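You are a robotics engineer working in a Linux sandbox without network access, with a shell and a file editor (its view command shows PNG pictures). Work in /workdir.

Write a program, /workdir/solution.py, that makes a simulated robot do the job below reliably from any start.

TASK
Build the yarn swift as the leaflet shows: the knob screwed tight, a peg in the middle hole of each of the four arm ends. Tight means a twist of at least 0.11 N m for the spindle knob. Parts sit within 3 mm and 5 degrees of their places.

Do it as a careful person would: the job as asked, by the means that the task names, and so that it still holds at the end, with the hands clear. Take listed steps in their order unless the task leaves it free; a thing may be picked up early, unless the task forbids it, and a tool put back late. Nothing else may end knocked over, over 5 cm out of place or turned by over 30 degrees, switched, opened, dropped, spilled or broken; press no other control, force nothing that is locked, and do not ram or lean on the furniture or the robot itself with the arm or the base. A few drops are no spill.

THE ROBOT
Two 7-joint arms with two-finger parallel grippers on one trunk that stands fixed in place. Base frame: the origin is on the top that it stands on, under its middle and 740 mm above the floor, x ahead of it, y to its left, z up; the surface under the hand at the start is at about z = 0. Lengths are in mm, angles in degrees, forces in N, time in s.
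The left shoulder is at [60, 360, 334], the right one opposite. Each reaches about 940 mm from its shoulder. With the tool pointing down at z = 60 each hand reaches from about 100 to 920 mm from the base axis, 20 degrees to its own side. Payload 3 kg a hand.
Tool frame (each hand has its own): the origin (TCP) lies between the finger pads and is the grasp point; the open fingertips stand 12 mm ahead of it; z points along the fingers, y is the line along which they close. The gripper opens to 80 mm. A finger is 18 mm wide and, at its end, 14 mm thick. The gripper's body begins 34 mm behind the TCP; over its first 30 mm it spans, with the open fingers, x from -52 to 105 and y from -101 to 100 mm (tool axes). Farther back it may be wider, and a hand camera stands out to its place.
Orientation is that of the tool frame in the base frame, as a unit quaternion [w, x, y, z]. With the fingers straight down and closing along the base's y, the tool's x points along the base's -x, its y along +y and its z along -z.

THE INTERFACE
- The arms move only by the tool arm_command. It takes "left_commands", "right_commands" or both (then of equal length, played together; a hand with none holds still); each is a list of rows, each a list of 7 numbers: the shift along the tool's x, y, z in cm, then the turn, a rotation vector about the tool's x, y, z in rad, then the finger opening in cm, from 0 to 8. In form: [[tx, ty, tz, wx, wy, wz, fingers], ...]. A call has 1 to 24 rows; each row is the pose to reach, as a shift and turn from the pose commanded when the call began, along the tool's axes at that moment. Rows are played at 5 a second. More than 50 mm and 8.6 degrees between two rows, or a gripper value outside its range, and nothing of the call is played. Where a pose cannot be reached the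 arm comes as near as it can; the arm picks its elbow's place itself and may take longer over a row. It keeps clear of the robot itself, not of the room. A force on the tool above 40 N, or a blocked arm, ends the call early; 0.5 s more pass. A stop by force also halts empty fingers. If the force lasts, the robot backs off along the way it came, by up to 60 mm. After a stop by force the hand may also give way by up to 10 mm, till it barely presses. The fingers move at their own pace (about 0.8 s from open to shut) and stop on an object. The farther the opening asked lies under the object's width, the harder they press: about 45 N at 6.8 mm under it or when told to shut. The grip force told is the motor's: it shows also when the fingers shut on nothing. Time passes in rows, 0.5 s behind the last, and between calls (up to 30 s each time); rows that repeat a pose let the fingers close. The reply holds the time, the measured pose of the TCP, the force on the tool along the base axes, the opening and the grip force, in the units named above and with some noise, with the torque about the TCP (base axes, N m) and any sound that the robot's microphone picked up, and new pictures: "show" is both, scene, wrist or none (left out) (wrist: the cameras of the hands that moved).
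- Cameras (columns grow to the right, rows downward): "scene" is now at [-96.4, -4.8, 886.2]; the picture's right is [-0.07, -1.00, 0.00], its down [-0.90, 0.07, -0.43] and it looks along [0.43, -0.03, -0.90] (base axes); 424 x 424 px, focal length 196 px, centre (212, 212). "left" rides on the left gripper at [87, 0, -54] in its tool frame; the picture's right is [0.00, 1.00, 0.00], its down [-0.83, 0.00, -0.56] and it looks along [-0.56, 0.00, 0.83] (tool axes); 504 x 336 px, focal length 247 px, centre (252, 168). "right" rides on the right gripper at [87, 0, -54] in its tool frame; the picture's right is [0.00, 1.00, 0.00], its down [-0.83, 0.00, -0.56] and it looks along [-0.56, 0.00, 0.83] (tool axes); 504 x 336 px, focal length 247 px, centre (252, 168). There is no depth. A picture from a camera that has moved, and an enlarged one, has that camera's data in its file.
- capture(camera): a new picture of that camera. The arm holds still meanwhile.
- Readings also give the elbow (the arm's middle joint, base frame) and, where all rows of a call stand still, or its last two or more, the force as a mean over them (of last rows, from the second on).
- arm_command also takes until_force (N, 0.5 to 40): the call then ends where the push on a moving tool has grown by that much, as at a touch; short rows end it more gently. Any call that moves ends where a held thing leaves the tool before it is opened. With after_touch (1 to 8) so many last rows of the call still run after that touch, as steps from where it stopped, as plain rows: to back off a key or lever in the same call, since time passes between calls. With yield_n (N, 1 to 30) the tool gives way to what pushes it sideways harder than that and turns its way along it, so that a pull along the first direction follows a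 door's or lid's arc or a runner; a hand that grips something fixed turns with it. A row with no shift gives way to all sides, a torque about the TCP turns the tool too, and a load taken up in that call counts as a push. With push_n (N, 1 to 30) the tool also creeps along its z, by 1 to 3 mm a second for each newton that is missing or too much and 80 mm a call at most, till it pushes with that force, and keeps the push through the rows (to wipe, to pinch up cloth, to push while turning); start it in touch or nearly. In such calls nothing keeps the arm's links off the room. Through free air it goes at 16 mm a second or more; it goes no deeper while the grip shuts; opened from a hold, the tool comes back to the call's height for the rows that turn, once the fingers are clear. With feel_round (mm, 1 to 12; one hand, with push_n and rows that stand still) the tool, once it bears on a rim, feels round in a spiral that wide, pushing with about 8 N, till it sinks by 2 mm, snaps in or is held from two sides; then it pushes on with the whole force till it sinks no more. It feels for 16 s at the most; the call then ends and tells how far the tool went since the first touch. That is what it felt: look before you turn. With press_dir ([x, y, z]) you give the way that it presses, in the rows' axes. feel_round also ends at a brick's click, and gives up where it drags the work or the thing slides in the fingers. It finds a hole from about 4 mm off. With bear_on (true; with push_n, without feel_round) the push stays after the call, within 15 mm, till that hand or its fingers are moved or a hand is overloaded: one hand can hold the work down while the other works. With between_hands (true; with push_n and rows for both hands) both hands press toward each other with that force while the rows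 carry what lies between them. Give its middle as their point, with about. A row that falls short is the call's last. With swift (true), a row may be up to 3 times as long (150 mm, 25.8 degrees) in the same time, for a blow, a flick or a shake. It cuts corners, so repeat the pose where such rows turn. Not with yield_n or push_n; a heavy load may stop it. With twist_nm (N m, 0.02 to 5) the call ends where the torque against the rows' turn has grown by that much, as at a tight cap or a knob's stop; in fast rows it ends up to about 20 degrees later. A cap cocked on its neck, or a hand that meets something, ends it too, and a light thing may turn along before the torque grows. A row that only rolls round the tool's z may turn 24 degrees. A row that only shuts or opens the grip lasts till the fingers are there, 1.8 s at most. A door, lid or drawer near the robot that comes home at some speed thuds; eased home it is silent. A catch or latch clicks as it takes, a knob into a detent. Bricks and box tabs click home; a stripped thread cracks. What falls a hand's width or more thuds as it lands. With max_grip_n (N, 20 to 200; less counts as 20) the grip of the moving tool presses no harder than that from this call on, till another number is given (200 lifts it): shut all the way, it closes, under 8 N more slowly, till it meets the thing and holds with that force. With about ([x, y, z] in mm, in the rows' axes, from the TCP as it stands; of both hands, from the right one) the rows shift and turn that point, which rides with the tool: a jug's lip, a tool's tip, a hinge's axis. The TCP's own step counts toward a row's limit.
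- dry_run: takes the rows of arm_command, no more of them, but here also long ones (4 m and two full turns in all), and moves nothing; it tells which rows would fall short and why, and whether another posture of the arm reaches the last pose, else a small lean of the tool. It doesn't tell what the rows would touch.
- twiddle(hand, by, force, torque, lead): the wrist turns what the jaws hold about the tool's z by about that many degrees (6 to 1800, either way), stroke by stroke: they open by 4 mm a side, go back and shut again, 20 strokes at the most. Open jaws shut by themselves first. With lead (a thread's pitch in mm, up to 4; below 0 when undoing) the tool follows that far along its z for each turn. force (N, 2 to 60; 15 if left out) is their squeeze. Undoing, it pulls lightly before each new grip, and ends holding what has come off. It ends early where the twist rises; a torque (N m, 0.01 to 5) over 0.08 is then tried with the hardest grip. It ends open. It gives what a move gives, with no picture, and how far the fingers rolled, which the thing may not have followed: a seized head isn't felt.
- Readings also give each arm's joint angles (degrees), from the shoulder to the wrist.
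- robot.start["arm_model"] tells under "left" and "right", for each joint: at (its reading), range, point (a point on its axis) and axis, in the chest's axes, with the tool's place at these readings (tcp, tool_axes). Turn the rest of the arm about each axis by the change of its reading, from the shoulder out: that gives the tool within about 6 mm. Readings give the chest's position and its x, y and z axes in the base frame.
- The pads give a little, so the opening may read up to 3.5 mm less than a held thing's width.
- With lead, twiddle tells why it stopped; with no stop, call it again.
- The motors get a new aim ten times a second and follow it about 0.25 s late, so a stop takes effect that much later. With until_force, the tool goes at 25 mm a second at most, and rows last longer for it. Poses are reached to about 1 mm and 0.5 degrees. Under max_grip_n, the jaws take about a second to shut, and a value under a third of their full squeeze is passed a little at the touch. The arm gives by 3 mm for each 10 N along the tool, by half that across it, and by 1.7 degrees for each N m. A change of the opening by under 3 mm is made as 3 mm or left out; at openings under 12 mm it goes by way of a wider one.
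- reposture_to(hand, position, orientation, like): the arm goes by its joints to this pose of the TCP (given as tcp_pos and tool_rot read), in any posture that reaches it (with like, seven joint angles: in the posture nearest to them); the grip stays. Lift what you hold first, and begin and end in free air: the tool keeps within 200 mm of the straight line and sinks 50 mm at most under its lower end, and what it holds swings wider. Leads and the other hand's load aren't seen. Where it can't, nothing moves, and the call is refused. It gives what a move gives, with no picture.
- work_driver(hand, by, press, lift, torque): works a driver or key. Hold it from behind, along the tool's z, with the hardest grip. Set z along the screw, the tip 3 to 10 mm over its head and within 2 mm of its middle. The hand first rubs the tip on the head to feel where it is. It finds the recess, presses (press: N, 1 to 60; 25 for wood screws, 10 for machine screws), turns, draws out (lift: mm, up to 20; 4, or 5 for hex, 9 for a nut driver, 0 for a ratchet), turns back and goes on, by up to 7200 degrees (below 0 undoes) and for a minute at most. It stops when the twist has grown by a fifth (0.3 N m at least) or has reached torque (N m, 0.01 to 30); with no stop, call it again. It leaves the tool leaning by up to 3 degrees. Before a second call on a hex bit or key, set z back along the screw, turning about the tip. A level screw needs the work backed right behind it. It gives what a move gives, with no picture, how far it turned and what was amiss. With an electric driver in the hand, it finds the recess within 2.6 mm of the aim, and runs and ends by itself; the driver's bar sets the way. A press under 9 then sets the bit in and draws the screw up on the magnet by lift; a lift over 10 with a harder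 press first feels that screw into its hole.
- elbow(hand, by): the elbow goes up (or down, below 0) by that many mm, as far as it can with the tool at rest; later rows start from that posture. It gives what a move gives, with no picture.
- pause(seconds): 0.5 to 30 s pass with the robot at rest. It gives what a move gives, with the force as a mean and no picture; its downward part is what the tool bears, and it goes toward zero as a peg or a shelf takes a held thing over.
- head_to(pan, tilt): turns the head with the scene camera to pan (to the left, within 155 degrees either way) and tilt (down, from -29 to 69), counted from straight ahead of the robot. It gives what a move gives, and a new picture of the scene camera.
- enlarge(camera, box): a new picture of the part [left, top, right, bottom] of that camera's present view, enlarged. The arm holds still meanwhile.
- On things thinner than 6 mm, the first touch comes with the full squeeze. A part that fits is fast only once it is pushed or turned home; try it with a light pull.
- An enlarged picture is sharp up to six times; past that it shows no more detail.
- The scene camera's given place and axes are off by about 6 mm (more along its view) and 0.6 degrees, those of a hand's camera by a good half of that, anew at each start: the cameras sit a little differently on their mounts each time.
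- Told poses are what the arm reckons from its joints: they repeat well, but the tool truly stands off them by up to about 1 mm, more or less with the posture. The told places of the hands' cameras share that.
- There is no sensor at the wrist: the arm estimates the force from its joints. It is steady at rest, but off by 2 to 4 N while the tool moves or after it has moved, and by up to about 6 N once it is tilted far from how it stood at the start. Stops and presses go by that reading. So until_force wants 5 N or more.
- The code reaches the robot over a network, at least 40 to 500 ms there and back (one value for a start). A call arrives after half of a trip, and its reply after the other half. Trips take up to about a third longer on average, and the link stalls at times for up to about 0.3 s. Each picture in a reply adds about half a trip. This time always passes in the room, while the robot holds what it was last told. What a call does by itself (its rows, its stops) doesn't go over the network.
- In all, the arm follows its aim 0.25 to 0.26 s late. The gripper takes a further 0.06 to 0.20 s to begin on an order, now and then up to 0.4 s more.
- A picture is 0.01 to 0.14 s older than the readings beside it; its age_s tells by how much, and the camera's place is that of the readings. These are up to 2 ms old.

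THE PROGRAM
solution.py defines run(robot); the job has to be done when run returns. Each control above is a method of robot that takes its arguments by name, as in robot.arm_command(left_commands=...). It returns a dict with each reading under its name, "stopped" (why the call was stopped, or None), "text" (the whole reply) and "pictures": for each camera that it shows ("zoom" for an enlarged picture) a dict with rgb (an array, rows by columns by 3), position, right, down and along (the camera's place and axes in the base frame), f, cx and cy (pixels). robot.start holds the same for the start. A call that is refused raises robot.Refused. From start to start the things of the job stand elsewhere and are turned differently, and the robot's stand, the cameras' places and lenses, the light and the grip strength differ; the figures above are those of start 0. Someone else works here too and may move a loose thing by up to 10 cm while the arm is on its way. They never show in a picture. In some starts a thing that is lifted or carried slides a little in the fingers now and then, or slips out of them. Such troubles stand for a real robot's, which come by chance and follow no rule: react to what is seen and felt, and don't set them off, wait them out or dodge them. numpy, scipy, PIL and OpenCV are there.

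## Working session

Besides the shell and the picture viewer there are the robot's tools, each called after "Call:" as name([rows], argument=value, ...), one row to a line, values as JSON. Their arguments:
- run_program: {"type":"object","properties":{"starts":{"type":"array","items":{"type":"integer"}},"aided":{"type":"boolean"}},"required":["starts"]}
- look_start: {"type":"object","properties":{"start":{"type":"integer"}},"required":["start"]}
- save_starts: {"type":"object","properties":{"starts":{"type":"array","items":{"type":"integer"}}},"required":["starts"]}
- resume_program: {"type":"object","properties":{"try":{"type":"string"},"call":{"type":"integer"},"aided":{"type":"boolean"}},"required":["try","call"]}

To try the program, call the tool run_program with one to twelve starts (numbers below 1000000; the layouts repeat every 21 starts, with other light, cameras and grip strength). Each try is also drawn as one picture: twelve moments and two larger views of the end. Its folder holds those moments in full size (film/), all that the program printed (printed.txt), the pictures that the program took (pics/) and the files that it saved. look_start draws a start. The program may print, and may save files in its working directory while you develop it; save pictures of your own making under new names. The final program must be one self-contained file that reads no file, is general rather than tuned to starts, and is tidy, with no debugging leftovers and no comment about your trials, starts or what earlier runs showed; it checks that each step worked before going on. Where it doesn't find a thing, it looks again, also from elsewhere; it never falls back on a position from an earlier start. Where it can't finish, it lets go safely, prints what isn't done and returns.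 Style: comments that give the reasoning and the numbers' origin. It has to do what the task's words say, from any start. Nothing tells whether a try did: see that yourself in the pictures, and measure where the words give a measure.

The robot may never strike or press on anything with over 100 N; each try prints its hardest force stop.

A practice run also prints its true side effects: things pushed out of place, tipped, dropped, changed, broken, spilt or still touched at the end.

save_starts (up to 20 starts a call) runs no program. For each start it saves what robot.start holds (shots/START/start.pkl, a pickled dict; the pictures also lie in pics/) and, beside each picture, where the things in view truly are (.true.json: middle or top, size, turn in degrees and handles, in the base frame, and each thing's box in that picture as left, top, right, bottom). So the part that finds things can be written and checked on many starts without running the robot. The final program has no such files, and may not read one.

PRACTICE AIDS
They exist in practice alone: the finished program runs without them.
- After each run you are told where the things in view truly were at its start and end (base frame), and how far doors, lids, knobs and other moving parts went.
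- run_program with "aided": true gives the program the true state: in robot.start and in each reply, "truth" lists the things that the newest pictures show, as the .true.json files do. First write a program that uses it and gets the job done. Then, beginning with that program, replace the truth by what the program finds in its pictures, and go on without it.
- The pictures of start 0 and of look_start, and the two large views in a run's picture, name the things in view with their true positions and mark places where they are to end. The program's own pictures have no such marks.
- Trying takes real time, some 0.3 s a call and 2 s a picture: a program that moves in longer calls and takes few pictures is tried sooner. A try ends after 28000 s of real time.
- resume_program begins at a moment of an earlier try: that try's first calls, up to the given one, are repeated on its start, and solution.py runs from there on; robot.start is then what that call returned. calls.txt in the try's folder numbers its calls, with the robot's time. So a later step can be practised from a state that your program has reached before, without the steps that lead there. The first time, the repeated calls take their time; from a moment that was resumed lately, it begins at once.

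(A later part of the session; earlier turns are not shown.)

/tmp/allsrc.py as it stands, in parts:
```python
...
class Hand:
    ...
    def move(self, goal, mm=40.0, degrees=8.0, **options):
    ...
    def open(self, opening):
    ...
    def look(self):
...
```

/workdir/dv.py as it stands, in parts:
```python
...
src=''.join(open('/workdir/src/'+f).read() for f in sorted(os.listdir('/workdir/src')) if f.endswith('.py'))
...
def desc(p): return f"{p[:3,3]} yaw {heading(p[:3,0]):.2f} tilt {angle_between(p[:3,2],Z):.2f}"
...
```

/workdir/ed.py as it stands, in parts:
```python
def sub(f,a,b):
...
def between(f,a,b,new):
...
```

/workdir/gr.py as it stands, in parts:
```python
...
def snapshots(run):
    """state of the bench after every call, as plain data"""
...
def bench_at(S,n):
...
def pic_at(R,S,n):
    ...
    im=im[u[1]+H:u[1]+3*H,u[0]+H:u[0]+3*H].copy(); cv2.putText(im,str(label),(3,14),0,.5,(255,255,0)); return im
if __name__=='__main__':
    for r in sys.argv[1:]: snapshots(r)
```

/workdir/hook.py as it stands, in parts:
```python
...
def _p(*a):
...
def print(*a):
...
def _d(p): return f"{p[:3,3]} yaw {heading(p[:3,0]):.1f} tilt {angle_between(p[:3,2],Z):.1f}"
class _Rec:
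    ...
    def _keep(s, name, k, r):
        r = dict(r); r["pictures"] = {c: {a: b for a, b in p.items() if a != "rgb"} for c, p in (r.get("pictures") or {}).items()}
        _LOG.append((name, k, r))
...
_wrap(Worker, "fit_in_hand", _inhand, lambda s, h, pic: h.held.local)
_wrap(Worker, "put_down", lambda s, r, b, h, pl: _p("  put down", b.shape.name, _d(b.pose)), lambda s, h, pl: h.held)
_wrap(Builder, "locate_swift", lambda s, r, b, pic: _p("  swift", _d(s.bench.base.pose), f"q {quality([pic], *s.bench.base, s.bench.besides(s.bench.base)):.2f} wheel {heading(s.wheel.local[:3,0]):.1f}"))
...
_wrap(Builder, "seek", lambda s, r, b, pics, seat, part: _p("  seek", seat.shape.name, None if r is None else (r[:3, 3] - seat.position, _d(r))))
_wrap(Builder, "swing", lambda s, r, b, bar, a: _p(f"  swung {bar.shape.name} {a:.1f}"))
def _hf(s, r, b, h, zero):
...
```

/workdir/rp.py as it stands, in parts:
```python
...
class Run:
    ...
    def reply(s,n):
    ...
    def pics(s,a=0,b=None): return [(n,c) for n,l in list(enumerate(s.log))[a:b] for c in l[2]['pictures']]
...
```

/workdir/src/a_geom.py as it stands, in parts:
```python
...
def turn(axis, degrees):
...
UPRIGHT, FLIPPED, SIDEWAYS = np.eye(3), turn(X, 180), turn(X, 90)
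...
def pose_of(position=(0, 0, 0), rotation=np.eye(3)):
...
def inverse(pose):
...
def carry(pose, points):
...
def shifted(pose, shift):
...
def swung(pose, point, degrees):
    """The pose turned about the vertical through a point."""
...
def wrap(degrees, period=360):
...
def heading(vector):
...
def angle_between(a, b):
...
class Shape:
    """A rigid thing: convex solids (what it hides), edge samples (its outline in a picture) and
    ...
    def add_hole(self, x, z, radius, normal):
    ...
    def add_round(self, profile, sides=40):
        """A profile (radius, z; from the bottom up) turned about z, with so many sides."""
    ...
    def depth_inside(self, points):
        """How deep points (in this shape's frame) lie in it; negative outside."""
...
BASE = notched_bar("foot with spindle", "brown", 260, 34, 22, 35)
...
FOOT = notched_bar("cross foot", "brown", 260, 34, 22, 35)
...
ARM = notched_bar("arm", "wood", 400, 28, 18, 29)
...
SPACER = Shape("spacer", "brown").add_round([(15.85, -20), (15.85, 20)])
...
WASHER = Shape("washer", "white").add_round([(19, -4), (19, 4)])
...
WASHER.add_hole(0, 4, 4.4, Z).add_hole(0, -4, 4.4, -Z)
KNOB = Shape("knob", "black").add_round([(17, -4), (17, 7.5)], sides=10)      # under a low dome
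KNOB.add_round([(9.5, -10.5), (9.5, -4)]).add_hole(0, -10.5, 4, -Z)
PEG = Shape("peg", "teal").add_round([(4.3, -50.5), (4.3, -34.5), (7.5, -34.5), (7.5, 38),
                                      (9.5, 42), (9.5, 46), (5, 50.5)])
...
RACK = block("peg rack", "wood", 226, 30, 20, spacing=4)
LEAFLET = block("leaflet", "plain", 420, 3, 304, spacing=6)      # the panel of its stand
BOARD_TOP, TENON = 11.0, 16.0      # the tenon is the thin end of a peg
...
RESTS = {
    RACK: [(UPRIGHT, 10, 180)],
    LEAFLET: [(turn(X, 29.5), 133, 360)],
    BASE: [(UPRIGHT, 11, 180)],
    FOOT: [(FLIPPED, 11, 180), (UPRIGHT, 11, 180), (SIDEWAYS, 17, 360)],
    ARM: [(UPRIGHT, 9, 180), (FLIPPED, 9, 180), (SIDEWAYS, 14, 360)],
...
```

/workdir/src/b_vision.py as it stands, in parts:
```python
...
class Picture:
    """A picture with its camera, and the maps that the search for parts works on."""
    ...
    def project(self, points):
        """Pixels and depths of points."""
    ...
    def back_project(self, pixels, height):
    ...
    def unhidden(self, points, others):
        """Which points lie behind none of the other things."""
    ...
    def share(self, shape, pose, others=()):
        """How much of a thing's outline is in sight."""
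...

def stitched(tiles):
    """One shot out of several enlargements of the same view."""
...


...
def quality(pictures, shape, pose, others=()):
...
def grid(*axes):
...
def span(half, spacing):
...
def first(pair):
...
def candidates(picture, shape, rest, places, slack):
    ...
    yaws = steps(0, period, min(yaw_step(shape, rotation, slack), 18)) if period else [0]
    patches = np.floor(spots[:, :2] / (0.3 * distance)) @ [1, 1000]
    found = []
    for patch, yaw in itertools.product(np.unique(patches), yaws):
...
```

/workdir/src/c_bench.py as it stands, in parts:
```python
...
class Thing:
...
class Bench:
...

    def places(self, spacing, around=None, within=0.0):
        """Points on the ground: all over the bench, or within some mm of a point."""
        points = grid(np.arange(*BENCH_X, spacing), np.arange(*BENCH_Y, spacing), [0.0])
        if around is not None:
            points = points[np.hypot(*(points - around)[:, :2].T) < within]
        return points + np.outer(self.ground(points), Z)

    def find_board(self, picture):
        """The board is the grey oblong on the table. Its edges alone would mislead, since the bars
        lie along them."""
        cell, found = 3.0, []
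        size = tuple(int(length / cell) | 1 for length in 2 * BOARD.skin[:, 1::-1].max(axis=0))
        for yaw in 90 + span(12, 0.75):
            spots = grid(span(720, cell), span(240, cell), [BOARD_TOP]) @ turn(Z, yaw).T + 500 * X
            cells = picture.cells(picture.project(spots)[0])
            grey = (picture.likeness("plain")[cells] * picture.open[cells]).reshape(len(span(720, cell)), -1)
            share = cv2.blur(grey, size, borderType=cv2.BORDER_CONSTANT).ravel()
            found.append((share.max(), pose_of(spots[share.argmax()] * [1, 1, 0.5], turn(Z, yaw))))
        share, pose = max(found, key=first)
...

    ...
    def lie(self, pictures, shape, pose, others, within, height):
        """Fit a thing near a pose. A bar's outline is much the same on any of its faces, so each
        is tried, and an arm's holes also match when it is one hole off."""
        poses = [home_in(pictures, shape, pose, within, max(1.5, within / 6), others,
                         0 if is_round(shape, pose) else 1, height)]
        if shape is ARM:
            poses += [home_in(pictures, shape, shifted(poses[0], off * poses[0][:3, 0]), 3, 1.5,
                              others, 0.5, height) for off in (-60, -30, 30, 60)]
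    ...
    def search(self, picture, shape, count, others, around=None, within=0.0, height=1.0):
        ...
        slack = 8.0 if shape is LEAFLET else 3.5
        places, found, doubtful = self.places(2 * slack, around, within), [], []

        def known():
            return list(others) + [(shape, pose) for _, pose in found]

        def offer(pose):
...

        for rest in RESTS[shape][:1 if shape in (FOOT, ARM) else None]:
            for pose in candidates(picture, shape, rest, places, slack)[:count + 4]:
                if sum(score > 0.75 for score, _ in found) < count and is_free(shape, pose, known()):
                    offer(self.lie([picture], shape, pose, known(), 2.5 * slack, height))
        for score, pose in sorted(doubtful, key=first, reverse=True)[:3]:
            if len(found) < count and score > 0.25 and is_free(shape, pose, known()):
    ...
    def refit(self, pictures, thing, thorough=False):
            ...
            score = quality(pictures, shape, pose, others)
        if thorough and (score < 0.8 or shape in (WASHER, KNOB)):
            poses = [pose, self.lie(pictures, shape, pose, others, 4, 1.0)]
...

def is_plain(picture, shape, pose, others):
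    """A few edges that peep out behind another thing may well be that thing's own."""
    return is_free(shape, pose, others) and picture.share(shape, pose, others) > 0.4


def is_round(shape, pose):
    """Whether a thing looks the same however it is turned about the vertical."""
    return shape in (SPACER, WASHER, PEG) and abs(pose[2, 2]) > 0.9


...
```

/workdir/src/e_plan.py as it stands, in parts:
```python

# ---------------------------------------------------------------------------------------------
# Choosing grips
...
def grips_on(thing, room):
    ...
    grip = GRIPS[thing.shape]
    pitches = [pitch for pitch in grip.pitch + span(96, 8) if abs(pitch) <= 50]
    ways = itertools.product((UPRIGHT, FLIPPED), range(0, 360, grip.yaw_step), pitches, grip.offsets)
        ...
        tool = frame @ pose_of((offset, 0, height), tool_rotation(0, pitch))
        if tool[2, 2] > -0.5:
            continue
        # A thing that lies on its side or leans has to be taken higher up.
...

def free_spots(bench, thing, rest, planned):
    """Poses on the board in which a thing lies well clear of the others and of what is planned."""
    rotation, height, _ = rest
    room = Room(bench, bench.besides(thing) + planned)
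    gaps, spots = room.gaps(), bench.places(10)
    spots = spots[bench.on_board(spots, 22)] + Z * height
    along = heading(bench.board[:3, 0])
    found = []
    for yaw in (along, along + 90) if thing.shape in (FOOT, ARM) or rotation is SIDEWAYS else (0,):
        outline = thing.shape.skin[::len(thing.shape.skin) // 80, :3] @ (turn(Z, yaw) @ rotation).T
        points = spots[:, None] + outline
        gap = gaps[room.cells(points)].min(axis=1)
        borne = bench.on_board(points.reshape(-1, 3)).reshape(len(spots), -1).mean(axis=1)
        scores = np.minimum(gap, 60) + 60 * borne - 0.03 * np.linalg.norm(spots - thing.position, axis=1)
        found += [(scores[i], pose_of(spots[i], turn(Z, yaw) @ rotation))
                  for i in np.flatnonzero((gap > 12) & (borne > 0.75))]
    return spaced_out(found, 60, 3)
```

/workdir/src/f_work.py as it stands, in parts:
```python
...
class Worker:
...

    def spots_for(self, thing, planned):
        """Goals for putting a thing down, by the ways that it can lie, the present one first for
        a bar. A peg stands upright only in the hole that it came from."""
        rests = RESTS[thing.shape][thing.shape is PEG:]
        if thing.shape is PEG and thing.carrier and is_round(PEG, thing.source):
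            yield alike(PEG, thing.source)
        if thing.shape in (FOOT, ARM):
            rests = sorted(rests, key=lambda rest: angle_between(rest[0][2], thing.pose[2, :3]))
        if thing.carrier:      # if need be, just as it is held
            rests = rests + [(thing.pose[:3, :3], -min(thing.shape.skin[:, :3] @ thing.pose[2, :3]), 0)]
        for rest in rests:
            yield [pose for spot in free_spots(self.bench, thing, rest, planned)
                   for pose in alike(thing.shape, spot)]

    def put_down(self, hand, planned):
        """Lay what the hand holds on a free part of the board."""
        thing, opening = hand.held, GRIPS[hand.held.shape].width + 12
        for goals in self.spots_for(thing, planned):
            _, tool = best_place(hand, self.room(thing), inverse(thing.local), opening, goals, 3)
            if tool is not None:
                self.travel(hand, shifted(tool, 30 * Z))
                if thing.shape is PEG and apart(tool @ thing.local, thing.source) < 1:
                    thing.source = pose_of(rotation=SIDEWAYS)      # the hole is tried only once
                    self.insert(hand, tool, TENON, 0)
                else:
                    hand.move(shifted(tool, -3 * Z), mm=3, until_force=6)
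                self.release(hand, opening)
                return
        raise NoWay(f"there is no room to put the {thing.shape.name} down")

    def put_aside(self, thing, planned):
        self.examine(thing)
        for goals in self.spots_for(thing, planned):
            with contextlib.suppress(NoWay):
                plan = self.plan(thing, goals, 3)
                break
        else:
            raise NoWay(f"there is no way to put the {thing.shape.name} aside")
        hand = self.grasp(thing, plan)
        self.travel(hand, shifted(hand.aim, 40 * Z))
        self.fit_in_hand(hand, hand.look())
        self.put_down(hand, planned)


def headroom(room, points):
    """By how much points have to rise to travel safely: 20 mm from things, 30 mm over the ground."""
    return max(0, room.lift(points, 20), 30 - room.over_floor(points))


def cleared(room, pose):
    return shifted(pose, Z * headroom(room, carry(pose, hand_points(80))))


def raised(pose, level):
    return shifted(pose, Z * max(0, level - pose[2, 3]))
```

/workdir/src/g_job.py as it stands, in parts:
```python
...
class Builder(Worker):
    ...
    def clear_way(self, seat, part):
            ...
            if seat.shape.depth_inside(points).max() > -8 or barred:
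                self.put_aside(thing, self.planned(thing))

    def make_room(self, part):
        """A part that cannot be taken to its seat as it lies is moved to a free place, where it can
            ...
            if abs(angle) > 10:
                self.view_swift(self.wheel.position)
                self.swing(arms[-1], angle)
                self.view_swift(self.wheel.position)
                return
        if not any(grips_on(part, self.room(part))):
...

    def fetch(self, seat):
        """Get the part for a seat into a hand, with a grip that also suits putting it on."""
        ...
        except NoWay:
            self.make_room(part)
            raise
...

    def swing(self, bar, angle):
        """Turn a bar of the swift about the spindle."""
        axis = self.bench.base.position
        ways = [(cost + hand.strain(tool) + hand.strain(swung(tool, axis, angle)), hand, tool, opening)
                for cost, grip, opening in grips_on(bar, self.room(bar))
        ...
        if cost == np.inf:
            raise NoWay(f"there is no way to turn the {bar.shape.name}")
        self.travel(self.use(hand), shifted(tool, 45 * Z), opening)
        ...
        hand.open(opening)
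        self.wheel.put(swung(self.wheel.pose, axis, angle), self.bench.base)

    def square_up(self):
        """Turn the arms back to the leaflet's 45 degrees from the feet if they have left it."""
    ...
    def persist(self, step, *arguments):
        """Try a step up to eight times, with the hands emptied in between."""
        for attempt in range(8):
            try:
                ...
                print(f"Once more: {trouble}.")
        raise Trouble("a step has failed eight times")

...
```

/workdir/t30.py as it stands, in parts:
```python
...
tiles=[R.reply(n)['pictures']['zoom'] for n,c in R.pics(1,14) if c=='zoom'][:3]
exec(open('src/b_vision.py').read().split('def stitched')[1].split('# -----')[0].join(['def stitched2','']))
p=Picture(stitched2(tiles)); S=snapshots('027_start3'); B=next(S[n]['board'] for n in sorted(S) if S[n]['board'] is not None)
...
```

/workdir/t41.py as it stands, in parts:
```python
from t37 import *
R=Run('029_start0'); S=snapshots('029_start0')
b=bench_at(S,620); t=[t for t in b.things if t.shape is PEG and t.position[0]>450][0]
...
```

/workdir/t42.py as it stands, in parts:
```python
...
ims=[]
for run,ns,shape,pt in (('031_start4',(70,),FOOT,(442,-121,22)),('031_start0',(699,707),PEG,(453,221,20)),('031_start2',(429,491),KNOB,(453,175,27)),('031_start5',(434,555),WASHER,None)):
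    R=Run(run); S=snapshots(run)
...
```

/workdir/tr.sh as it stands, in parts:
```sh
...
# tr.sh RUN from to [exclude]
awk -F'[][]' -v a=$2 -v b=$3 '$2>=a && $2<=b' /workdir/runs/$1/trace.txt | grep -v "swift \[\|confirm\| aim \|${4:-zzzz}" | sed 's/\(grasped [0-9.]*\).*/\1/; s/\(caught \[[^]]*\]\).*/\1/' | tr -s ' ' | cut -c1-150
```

View /tmp/a.png

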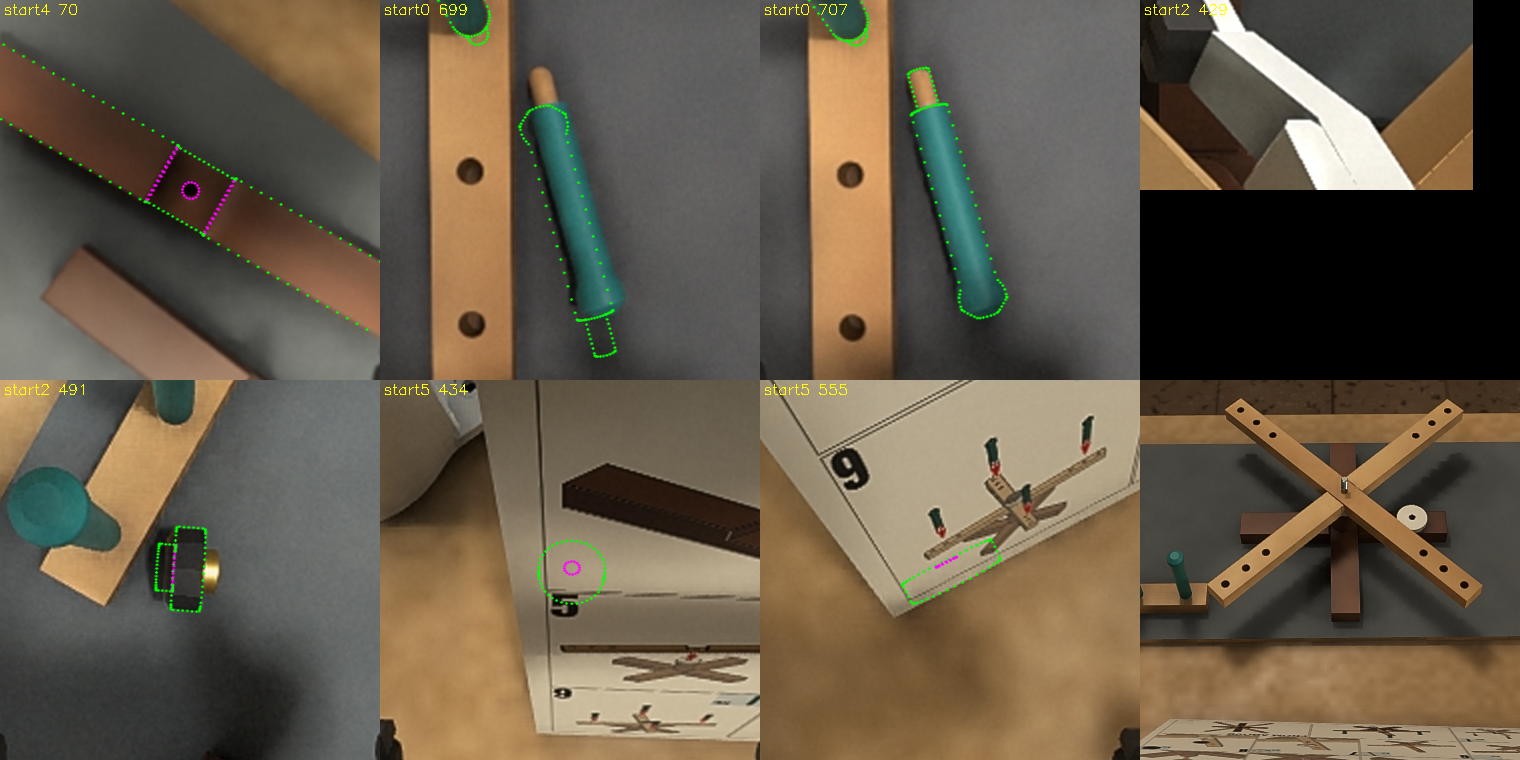

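```bash
cd /workdir; python3 - <<'E'
from ed import *
# the knob with its dome
between('src/a_geom.py','KNOB = Shape(','PEG = Shape(','''KNOB = Shape("knob", "black").add_round([(16, 7.5), (14.5, 9.2), (11, 10.4), (5.5, 11.2)])
KNOB.edges[:, 12] = 0      # its dome is smooth
KNOB.add_round([(17, -4), (17, 7.5)], sides=10)
KNOB.add_round([(9, -10.5), (9, -4)]).add_hole(0, -10.5, 4, -Z)
''')
between('src/c_bench.py','    def places(','    def find_board(','''    def places(self, spacing, around=None, within=0.0):
        """Points on the ground: all over the bench, or within some mm of a point."""
        points = grid(np.arange(*BENCH_X, spacing), np.arange(*BENCH_Y, spacing), [0.0])
        if around is not None:
            points = points[np.hypot(*(points - around)[:, :2].T) < within]
        return points + np.outer(self.ground(points), Z)

    def ledges(self, spacing):
        """Points on top of the bars and the rack, where a small thing may have landed."""
        points = [np.zeros((0, 3))]
        for shape, pose in self.besides():
            if shape in (BASE, FOOT, ARM, RACK):
                length, width, height = -shape.skin[:, :3].min(axis=0)
                middles = carry(pose, grid(span(length, spacing), span(width, spacing), [0]))
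                points.append(middles + height * Z)
        return np.vstack(points)

''')
sub('src/c_bench.py','''        places, found, doubtful = self.places(2 * slack, around, within), [], []
''','''        places, found, doubtful = self.places(2 * slack, around, within), [], []
        ways = [(rest, places) for rest in RESTS[shape][:1 if shape in (FOOT, ARM) else None]]
        if shape in (SPACER, WASHER, KNOB, PEG):
            ways += [(rest, self.ledges(2 * slack)) for rest in RESTS[shape]]
''')
sub('src/c_bench.py','''        for rest in RESTS[shape][:1 if shape in (FOOT, ARM) else None]:
            for pose in candidates(picture, shape, rest, places, slack)[:count + 4]:
                if sum(score > 0.75 for score, _ in found) < count and is_free(shape, pose, known()):
                    offer(self.lie([picture], shape, pose, known(), 2.5 * slack, height))
''','''        for pose in (pose for way in ways for pose in candidates(picture, shape, *way, slack)[:count + 4]):
            if is_free(shape, pose, known()):
                offer(self.lie([picture], shape, pose, known(), 2.5 * slack, height))
            if sum(score > 0.75 for score, _ in found) >= count:
                break
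''')
sub('src/b_vision.py','''    patches = np.floor(spots[:, :2] / (0.3 * distance)) @ [1, 1000]
''','''    patches = np.floor(spots / [0.3 * distance, 0.3 * distance, 80]) @ [1, 1e3, 1e6]
''')
sub('src/c_bench.py','''        """Fit a thing near a pose. A bar's outline is much the same on any of its faces, so each
        is tried, and an arm's holes also match when it is one hole off."""''','''        """Fit a thing near a pose. A bar's outline is much the same on any of its faces, so each
        is tried; an arm's holes also match one hole off, and a fallen peg or knob end for end."""''')
sub('src/c_bench.py','''        if shape is ARM:
            poses += [''','''        if shape in (PEG, KNOB) and abs(pose[2, 2]) < 0.5:
            poses.append(home_in(pictures, shape, swung(poses[0], poses[0][:3, 3], 180), 18, 2, others, 1, height))
        if shape is ARM:
            poses += [''')
sub('src/c_bench.py',"if thorough and (score < 0.8 or shape in (WASHER, KNOB)):","if thorough and (score < 0.8 or shape in (WASHER, KNOB) or abs(pose[2, 2]) < 0.9):")
between('src/c_bench.py','def is_plain(','def is_round(','''def is_plain(picture, shape, pose, others):
    """A few edges that peep out behind another thing may well be that thing's own, and what is
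    seen against the leaflet may be its print."""
    beyond = picture.back_project(picture.project(pose[None, :3, 3])[0], -10)
    return (is_free(shape, pose, others) and picture.share(shape, pose, others) > 0.4
            and picture.unhidden(beyond, [(other, where) for other, where in others if other is LEAFLET])[0])


''')
sub('src/e_plan.py','''grip.pitch + span(96, 8) if abs(pitch) <= 50]''','''grip.pitch + span(128, 8) if abs(pitch) <= 90]''')
sub('src/e_plan.py','''        if tool[2, 2] > -0.5:
            continue''','''        if angle_between(tool[:3, 2], -Z) > 53:
            continue''')
between('src/e_plan.py','def free_spots(',None,'''def free_spots(bench, thing, rest, planned):
    """Poses on the board in which a thing lies well clear of the others and of what is planned,
    the best first."""
    rotation, height, period = rest
    room = Room(bench, bench.besides(thing) + planned)
    gaps, spots = room.gaps(), bench.places(10)
    spots = spots[bench.on_board(spots, 22)] + Z * height
    found = []
    for yaw in heading(bench.board[:3, 0]) + np.arange(0, max(period, 1), 90):
        turned = turn(Z, yaw) @ rotation
        points = spots[:, None] + thing.shape.skin[::len(thing.shape.skin) // 80, :3] @ turned.T
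        gap = gaps[room.cells(points)].min(axis=1)
        borne = bench.on_board(points.reshape(-1, 3)).reshape(len(spots), -1).mean(axis=1)
        scores = np.minimum(gap, 60) + 60 * borne - 0.03 * np.linalg.norm(spots - thing.position, axis=1)
        scores[(gap < 12) | (borne < 0.75)] = -np.inf
        for _ in range(3):
            best = scores.argmax()
            found.append((scores[best], pose_of(spots[best], turned)))
            scores[np.linalg.norm(spots - spots[best], axis=1) < 80] = -np.inf
    return [pose for score, pose in sorted(found, key=first, reverse=True) if score > -np.inf]
''')
between('src/f_work.py','    def spots_for(','def headroom(','''    def spots_for(self, thing, planned):
        """Poses for putting a thing down, by the ways that it can lie. A peg cannot stand."""
        return [spot for rest in RESTS[thing.shape][thing.shape is PEG:]
                for spot in free_spots(self.bench, thing, rest, planned)]

    def put_down(self, hand, planned, spots=()):
        """Lay what the hand holds on one of the spots or on another free part of the board, if need
        be just as it is held. A peg goes back into the hole that it came from."""
        thing, opening = hand.held, GRIPS[hand.held.shape].width + 12
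        hole = [thing.source] if thing.shape is PEG and is_round(PEG, thing.source) else []
        as_held = (thing.pose[:3, :3], -min(thing.shape.skin[:, :3] @ thing.pose[2, :3]), 0)
        room = self.room(thing)
        for spot in [*spots, *hole, *self.spots_for(thing, planned), *free_spots(self.bench, thing, as_held, planned)]:
            _, tool = best_place(hand, room, inverse(thing.local), opening, alike(thing.shape, spot), 3)
            if tool is not None:
                self.travel(hand, shifted(tool, 30 * Z))
                if spot is thing.source:
                    thing.source = pose_of(rotation=SIDEWAYS)      # the hole is tried only once
                    self.insert(hand, tool, TENON, 0)
                else:
                    hand.move(shifted(tool, -3 * Z), mm=3, until_force=6)
                self.release(hand, opening)
                return
        raise NoWay(f"there is no room to put the {thing.shape.name} down")

    def put_aside(self, thing, planned, suits=lambda spot: True):
        """Move a thing to a free spot that suits. Tells whether there was a way."""
        if not any(grips_on(thing, self.room(thing))):
            return False
        for spot in filter(suits, self.spots_for(thing, planned)):
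            with contextlib.suppress(NoWay):
                hand = self.grasp(thing, self.plan(thing, alike(thing.shape, spot), 3))
                break
        else:
            return False
        self.travel(hand, shifted(hand.aim, 40 * Z))
        self.fit_in_hand(hand, hand.look())
        self.put_down(hand, planned, [spot])
        return True


''')
between('src/g_job.py','''                self.put_aside(thing, self.planned(thing))

    def make_room''','    def fetch(','''                self.examine(thing)
                if not self.put_aside(thing, self.planned(thing)):
                    raise NoWay(f"there is no way to put the {thing.shape.name} aside")

    def make_room(self, part, seat):
        """A part that cannot be taken to its seat as it lies is moved to where it can be gripped
        afresh. If it is hemmed in, the swift's arms or its neighbours have to give way."""
        def suits(spot):
            there = Thing(part.shape)
            there.put(spot)
            return bool(plans(self.hands, room, there, alike(*seat), seat.drop))

        def gap(thing):
            return -part.shape.depth_inside(carry(inverse(part.pose) @ thing.pose, thing.shape.skin[:, :3])).max()

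        room = self.room(part)
        if self.put_aside(part, self.planned(part), suits):
            return
        arms, out = self.mounted(ARM), part.position - self.bench.base.position
        if arms and np.linalg.norm(out) < 260:
            angle = wrap(heading(out) + 90 / len(arms) - heading(self.wheel.pose[:3, 0]), 180 / len(arms))
            if abs(angle) > 10:
                self.swing(heading(self.wheel.local[:3, 0]) + angle)
                return
        for thing in sorted(self.bench.loose(*GRIPS), key=gap):
            if thing is not part and gap(thing) < 80 and not (thing.shape is PEG and is_round(*thing)):
                self.examine(thing)
                if self.put_aside(thing, self.planned(thing)):
                    return

''')
sub('src/g_job.py','self.make_room(part)','self.make_room(part, seat)')
between('src/g_job.py','    def swing(','        ways = [','''    def swing(self, yaw):
        """Turn the arms about the spindle until the lower one stands at a yaw from the foot."""
        self.view_swift(self.wheel.position)
        axis, bar = self.bench.base.position, self.mounted(ARM)[-1]
        angle = wrap(yaw - heading(self.wheel.local[:3, 0]), 180)
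''')
sub('src/g_job.py','''raise NoWay(f"there is no way to turn the {bar.shape.name}")''','''raise NoWay("there is no way to turn the arms")''')
sub('src/g_job.py','''axis, angle), self.bench.base)
''','''axis, angle), self.bench.base)
        self.view_swift(self.wheel.position)
''')
sub('src/g_job.py','''            self.view_swift(self.wheel.position)
            self.swing(self.mounted(ARM)[-1], error())
            self.view_swift(self.wheel.position)
''','''            self.swing(45)
''')
sub('src/g_job.py','up to eight times','up to twelve times'); sub('src/g_job.py','in range(8):','in range(12):'); sub('src/g_job.py','failed eight','failed twelve')
sub('hook.py','''lambda s, r, b, bar, a: _p(f"  swung {bar.shape.name} {a:.1f}"))''','''lambda s, r, b, a: _p(f"  swung to {a:.1f}"))''')
sub('hook.py','''lambda s, r, b, h, pl: _p("  put down", b.shape.name, _d(b.pose)), lambda s, h, pl: h.held)''','''lambda s, r, b, h, *a: _p("  put down", b.shape.name, _d(b.pose)), lambda s, h, *a: h.held)''')
E
cat > t43.py <<'E'
from gr import *
exec(src[src.index('def stitched'):src.index('# ------',src.index('def stitched'))])
def head(R,S,n):
    ns=[m for m,c in R.pics(0,n+1) if c=='zoom'][-3:]
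    tr=[l for l in open(R.d+'/trace.txt') if ' cal ' in l][-1]; c=np.array(tr.split('head [')[1].split(']')[0].split(),float)
    return Picture(stitched([R.reply(m)['pictures']['zoom'] for m in ns]),pose_of(c))
if __name__=='__main__':
  for run,n,shape,pt,ex in (('031_start5',506,WASHER,(518,-106,37),None),('031_start0',651,PEG,(453,221,20),699),('031_start2',422,KNOB,(453,175,27),491),('031_start0',167,SPACER,(511,-190,27),174),('029_start0',612,PEG,(571,-33,82),623)):
    R=Run(run); S=snapshots(run); n=max(m for m,c in R.pics(0,n+1) if c=='zoom'); b=bench_at(S,n-1); t=b.lost()[0]
    t0=time.time(); p=head(R,S,n); b.take_stock(p,4); print(run,t.shape.name,t.lost,desc(t.pose),pt,f'{time.time()-t0:.1f}s',f'q {quality([p],*t,b.besides(t)):.2f}')
    if ex:
        ps=[pic_at(R,S,m) for m,c in R.pics(0,ex+1)[-2:]]; print('   ',b.refresh(ps,t),t.lost,desc(t.pose),f'q {quality(ps,*t,b.besides(t)):.2f}', b.refresh(ps,t),desc(t.pose))
E
python3 t43.py
```

```text
031_start5 washer True [   -0.    -0. -1000.] yaw 0.00 tilt 0.00 (518, -106, 37) 0.5s q 0.00
031_start0 peg False [409.89 276.35  65.33] yaw 0.01 tilt 0.58 (453, 221, 20) 0.2s q 0.82
    False True [409.89 276.35  65.33] yaw 0.01 tilt 0.58 q 0.01 False [409.89 276.35  65.33] yaw 0.01 tilt 0.58
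031_start2 knob False [448.07 167.9   27.11] yaw 20.55 tilt 90.25 (453, 175, 27) 3.1s q 0.65
    False False [452.85 175.39  27.19] yaw -64.31 tilt 89.92 q 0.89 True [452.88 175.53  27.2 ] yaw -64.79 tilt 90.00
031_start0 spacer False [ 510.6  -189.18   23.73] yaw 118.25 tilt 90.49 (511, -190, 27) 0.4s q 0.86
    True False [ 511.08 -190.46   27.  ] yaw 118.76 tilt 90.00 q 0.89 True [ 511.07 -190.45   27.  ] yaw 118.72 tilt 90.00
029_start0 peg True [   -0.    -0. -1000.] yaw 0.00 tilt 0.00 (571, -33, 82) 1.5s q 0.00
    False False [562.39 -46.59  66.5 ] yaw 0.00 tilt 0.00 q 0.24 True [571.11 -33.55  82.06] yaw -0.06 tilt 19.82
```

```bash
cd /workdir && ls && wc -l src/*.py && cat build.sh && cat hook.py 2>/dev/null || cat src/hook.py
```

```text
build.sh
cal.pkl
dv.py
ed.py
exp_snag.py
gr.py
hook.py
lib0.py
lib1.py
lib2.py
mont.py
mosaic.py
pics
rp.py
runs
shots
solution.py
src
start0
t1.py
t10.py
t11.py
t12.py
t13.py
t14.py
t15.py
t16.py
t17.py
t18.py
t19.py
t2.py
t20.py
t21.py
t22.py
t23.py
t24.py
t25.py
t26.py
t27.py
t28.py
t29.py
t3.py
t30.py
t31.py
t32.py
t33.py
t34.py
t35.py
t36.py
t37.py
t38.py
t39.py
t4.py
t40.py
t41.py
t42.py
t43.py
t5.py
t6.py
t7.py
t8.py
t9.py
t_gather.py
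t_slip.py
tr.sh
   317 src/a_geom.py
   449 src/b_vision.py
   315 src/c_bench.py
   196 src/d_hand.py
   109 src/e_plan.py
   295 src/f_work.py
   432 src/g_job.py
  2113 total
#!/bin/bash
# ./build.sh final | ./build.sh ["{start: [(name, share of the way, lift)...]}"]
cd /workdir
if [ "$1" = final ]; then cat src/*.py > solution.py; else cat src/*.py hook.py > solution.py
python3 - "$1" <<'P'
import sys,glob,pickle
d=eval(sys.argv[1] or '{}'); out={}
for s,v in d.items():
    f=sorted(glob.glob(f'/workdir/runs/*_start{s}/log.pkl'))
    st=pickle.load(open(f[-1],'rb'))[0][2] if f else pickle.load(open(f'/workdir/shots/{s}/start.pkl','rb'))
    out[round(float(st['left_tcp_pos'][0]),1)]=v
s=open('solution.py').read().replace('#DROPS#',f'_DROPS = {out!r}'); open('solution.py','w').write(s); print(out)
P
fi
python3 -c "import ast;ast.parse(open('solution.py').read())" && wc -l solution.py


# ---- development hook (not part of the final program) ----
import pickle as _pk, time as _tm, traceback as _tb
np.set_printoptions(precision=1, suppress=True, linewidth=200)
_LOG = []; _N = [0]; _OUT = []
def _p(*a):
    _OUT.append(f"[{_N[0]}] " + " ".join(str(x) for x in a))
_print = print
def print(*a):
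    _p(*a)
    if str(a[0]).startswith(("Once", "Stop", "Not", "The", "Done")): _print(f"[{_N[0]}]", *a)
def _d(p): return f"{p[:3,3]} yaw {heading(p[:3,0]):.1f} tilt {angle_between(p[:3,2],Z):.1f}"
class _Rec:
    def __init__(s, robot): s._r = robot; s.start = robot.start; s.Refused = robot.Refused; s._keep("start", {}, robot.start)
    def _keep(s, name, k, r):
        r = dict(r); r["pictures"] = {c: {a: b for a, b in p.items() if a != "rgb"} for c, p in (r.get("pictures") or {}).items()}
        _LOG.append((name, k, r))
    def __getattr__(s, name):
        def call(**k):
            r = getattr(s._r, name)(**k); _N[0] += 1; s._keep(name, k, r); return r
        return call
def _wrap(cls, name, after=None, before=None):
    f = getattr(cls, name)
    def g(self, *a, **k):
        b = before(self, *a, **k) if before else None
        r = f(self, *a, **k)
        if after: after(self, r, b, *a, **k)
        return r
    setattr(cls, name, g)
_wrap(Worker, "survey", lambda s, r, b: _p("survey lost:", [t.shape.name for t in s.bench.lost()]))
_wrap(Worker, "calibrate", lambda s, r, b, *a: _p("cal", [h.correction[:3, 3] for h in s.hands], _d(s.bench.base.pose), "head", s.head_correction[:3, 3], "lost", [t.shape.name for t in s.bench.lost()]))
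_wrap(Worker, "examine", lambda s, r, b, t: _p("examine", t.shape.name, _d(t.pose), "moved", t.position - b[:3, 3], "lost", [t.shape.name for t in s.bench.lost()]), lambda s, t: t.pose)
_wrap(Worker, "confirm", lambda s, r, b, h, t: _p("  confirm", r[:3, 3] - t.position))
_wrap(Worker, "plan", lambda s, r, b, t, *a, **k: _p(f"  plan {r.hand.side} cost {r.cost:.1f} open {r.opening} pick", r.hand.coordinates(t.pose @ r.grip), "place", r.hand.coordinates(r.place)))
_wrap(Worker, "grasp", lambda s, r, b, t, pl: _p("  grasped", r.width, r.reply[r.side + "_joint angles"]))
def _inhand(s, r, b, h, pic):
    d = inverse(h.held.local) @ b
    _p("  in hand", h.held.local[:3, 3] - b[:3, 3], np.degrees(cv2.Rodrigues(h.held.local[:3, :3] @ b[:3, :3].T)[0].ravel()), f"s {support([pic], *h.held):.2f}")
_wrap(Worker, "fit_in_hand", _inhand, lambda s, h, pic: h.held.local)
_wrap(Worker, "put_down", lambda s, r, b, h, *a: _p("  put down", b.shape.name, _d(b.pose)), lambda s, h, *a: h.held)
_wrap(Builder, "locate_swift", lambda s, r, b, pic: _p("  swift", _d(s.bench.base.pose), f"q {quality([pic], *s.bench.base, s.bench.besides(s.bench.base)):.2f} wheel {heading(s.wheel.local[:3,0]):.1f}"))
_wrap(Builder, "take_aim", lambda s, r, b, h, seat, pl: _p("  aim", (r @ h.held.local)[:3, 3] - seat.position))
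def _ins(s, r, b, h, tool, entry, end):
    zs = [l[2][h.side + "_tcp_pos"][2] - tool[2, 3] for l in _LOG[b + 1:] if l[0] == "arm_command"]
    ups = [f"{a:.0f}" for a, c in zip(zs[3:], zs[4:]) if c > a + 1]
    _p(f"  inserted entry {entry:.0f} end {end:.1f} at {zs[-1]:.1f} off", (h.pose[:3, 3] - tool[:3, 3])[:2], "caught", ups, h.reply[h.side + "_joint angles"])
_wrap(Worker, "insert", _ins, lambda s, *a: _N[0])
def _sits(s, r, b, seat, pic):
    o = s.bench.besides(seat.part); pose = refine([pic], *seat.part, deviations((0.7, 0.7, 3), 2), o, reaches=(6, 4, 3, 2))
    _p("  sits", seat.shape.name, r, pose[:3, 3] - seat.position, f"tilt {angle_between(pose[:3,2], seat.part.pose[:3,2]):.1f} q {quality([pic], seat.shape, pose, o):.2f}")
_wrap(Builder, "sits", _sits)
_wrap(Builder, "seek", lambda s, r, b, pics, seat, part: _p("  seek", seat.shape.name, None if r is None else (r[:3, 3] - seat.position, _d(r))))
_wrap(Builder, "swing", lambda s, r, b, a: _p(f"  swung to {a:.1f}"))
def _hf(s, r, b, h, zero):
    _p(f"  holds {r} at {s.screwed:.0f}", [round(l[2][h.side + "_torque"][2] - float(zero), 2) for l in _LOG[b + 1:] if len(l[1].get(h.side + "_commands", [])) == 2])
_wrap(Builder, "holds_fast", _hf, lambda s, *a: _N[0])
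_wrap(Builder, "bring_home", lambda s, r, b: _p("home", _d(b), "->", _d(s.bench.base.pose), "of", _d(s.home)), lambda s: s.bench.base.pose)
_DROPS = {}
#DROPS#
_aim = Builder.take_aim
def _drop(s, hand, seat, plan):
    todo = _DROPS.get(round(s.robot.start["left_tcp_pos"][0], 1), [])
    for item in todo:
        if item[0] == seat.shape.name:
            todo.remove(item)
            if len(item) == 1: break
            goal = shifted(hand.aim, (plan.place[:3, 3] - hand.aim[:3, 3]) * [item[1], item[1], 0] + 130 * Z)
            goal = goal @ pose_of(rotation=turn(Y, item[2]))
            s.travel(hand, shifted(goal, Z * max(0, s.room(hand.held).lift(carry(goal, hand.points()), 10))))
            thing = hand.held
            hand.open(plan.opening + 10); thing.forget()
            raise Trouble(f"forced drop of the {thing.shape.name}")
    return _aim(s, hand, seat, plan)
Builder.take_aim = _drop
_run = run
def run(robot):
    t = _tm.process_time()
    try: _run(_Rec(robot))
    except Exception: _print(_tb.format_exc()[-900:]); _p(_tb.format_exc())
    finally:
        _print(f"calls {_N[0]} cpu {_tm.process_time() - t:.0f}")
        if not globals().get("_REPLAY"):
            _pk.dump(_LOG, open("log.pkl", "wb")); open("trace.txt", "w").write("\n".join(_OUT) + "\n")
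```

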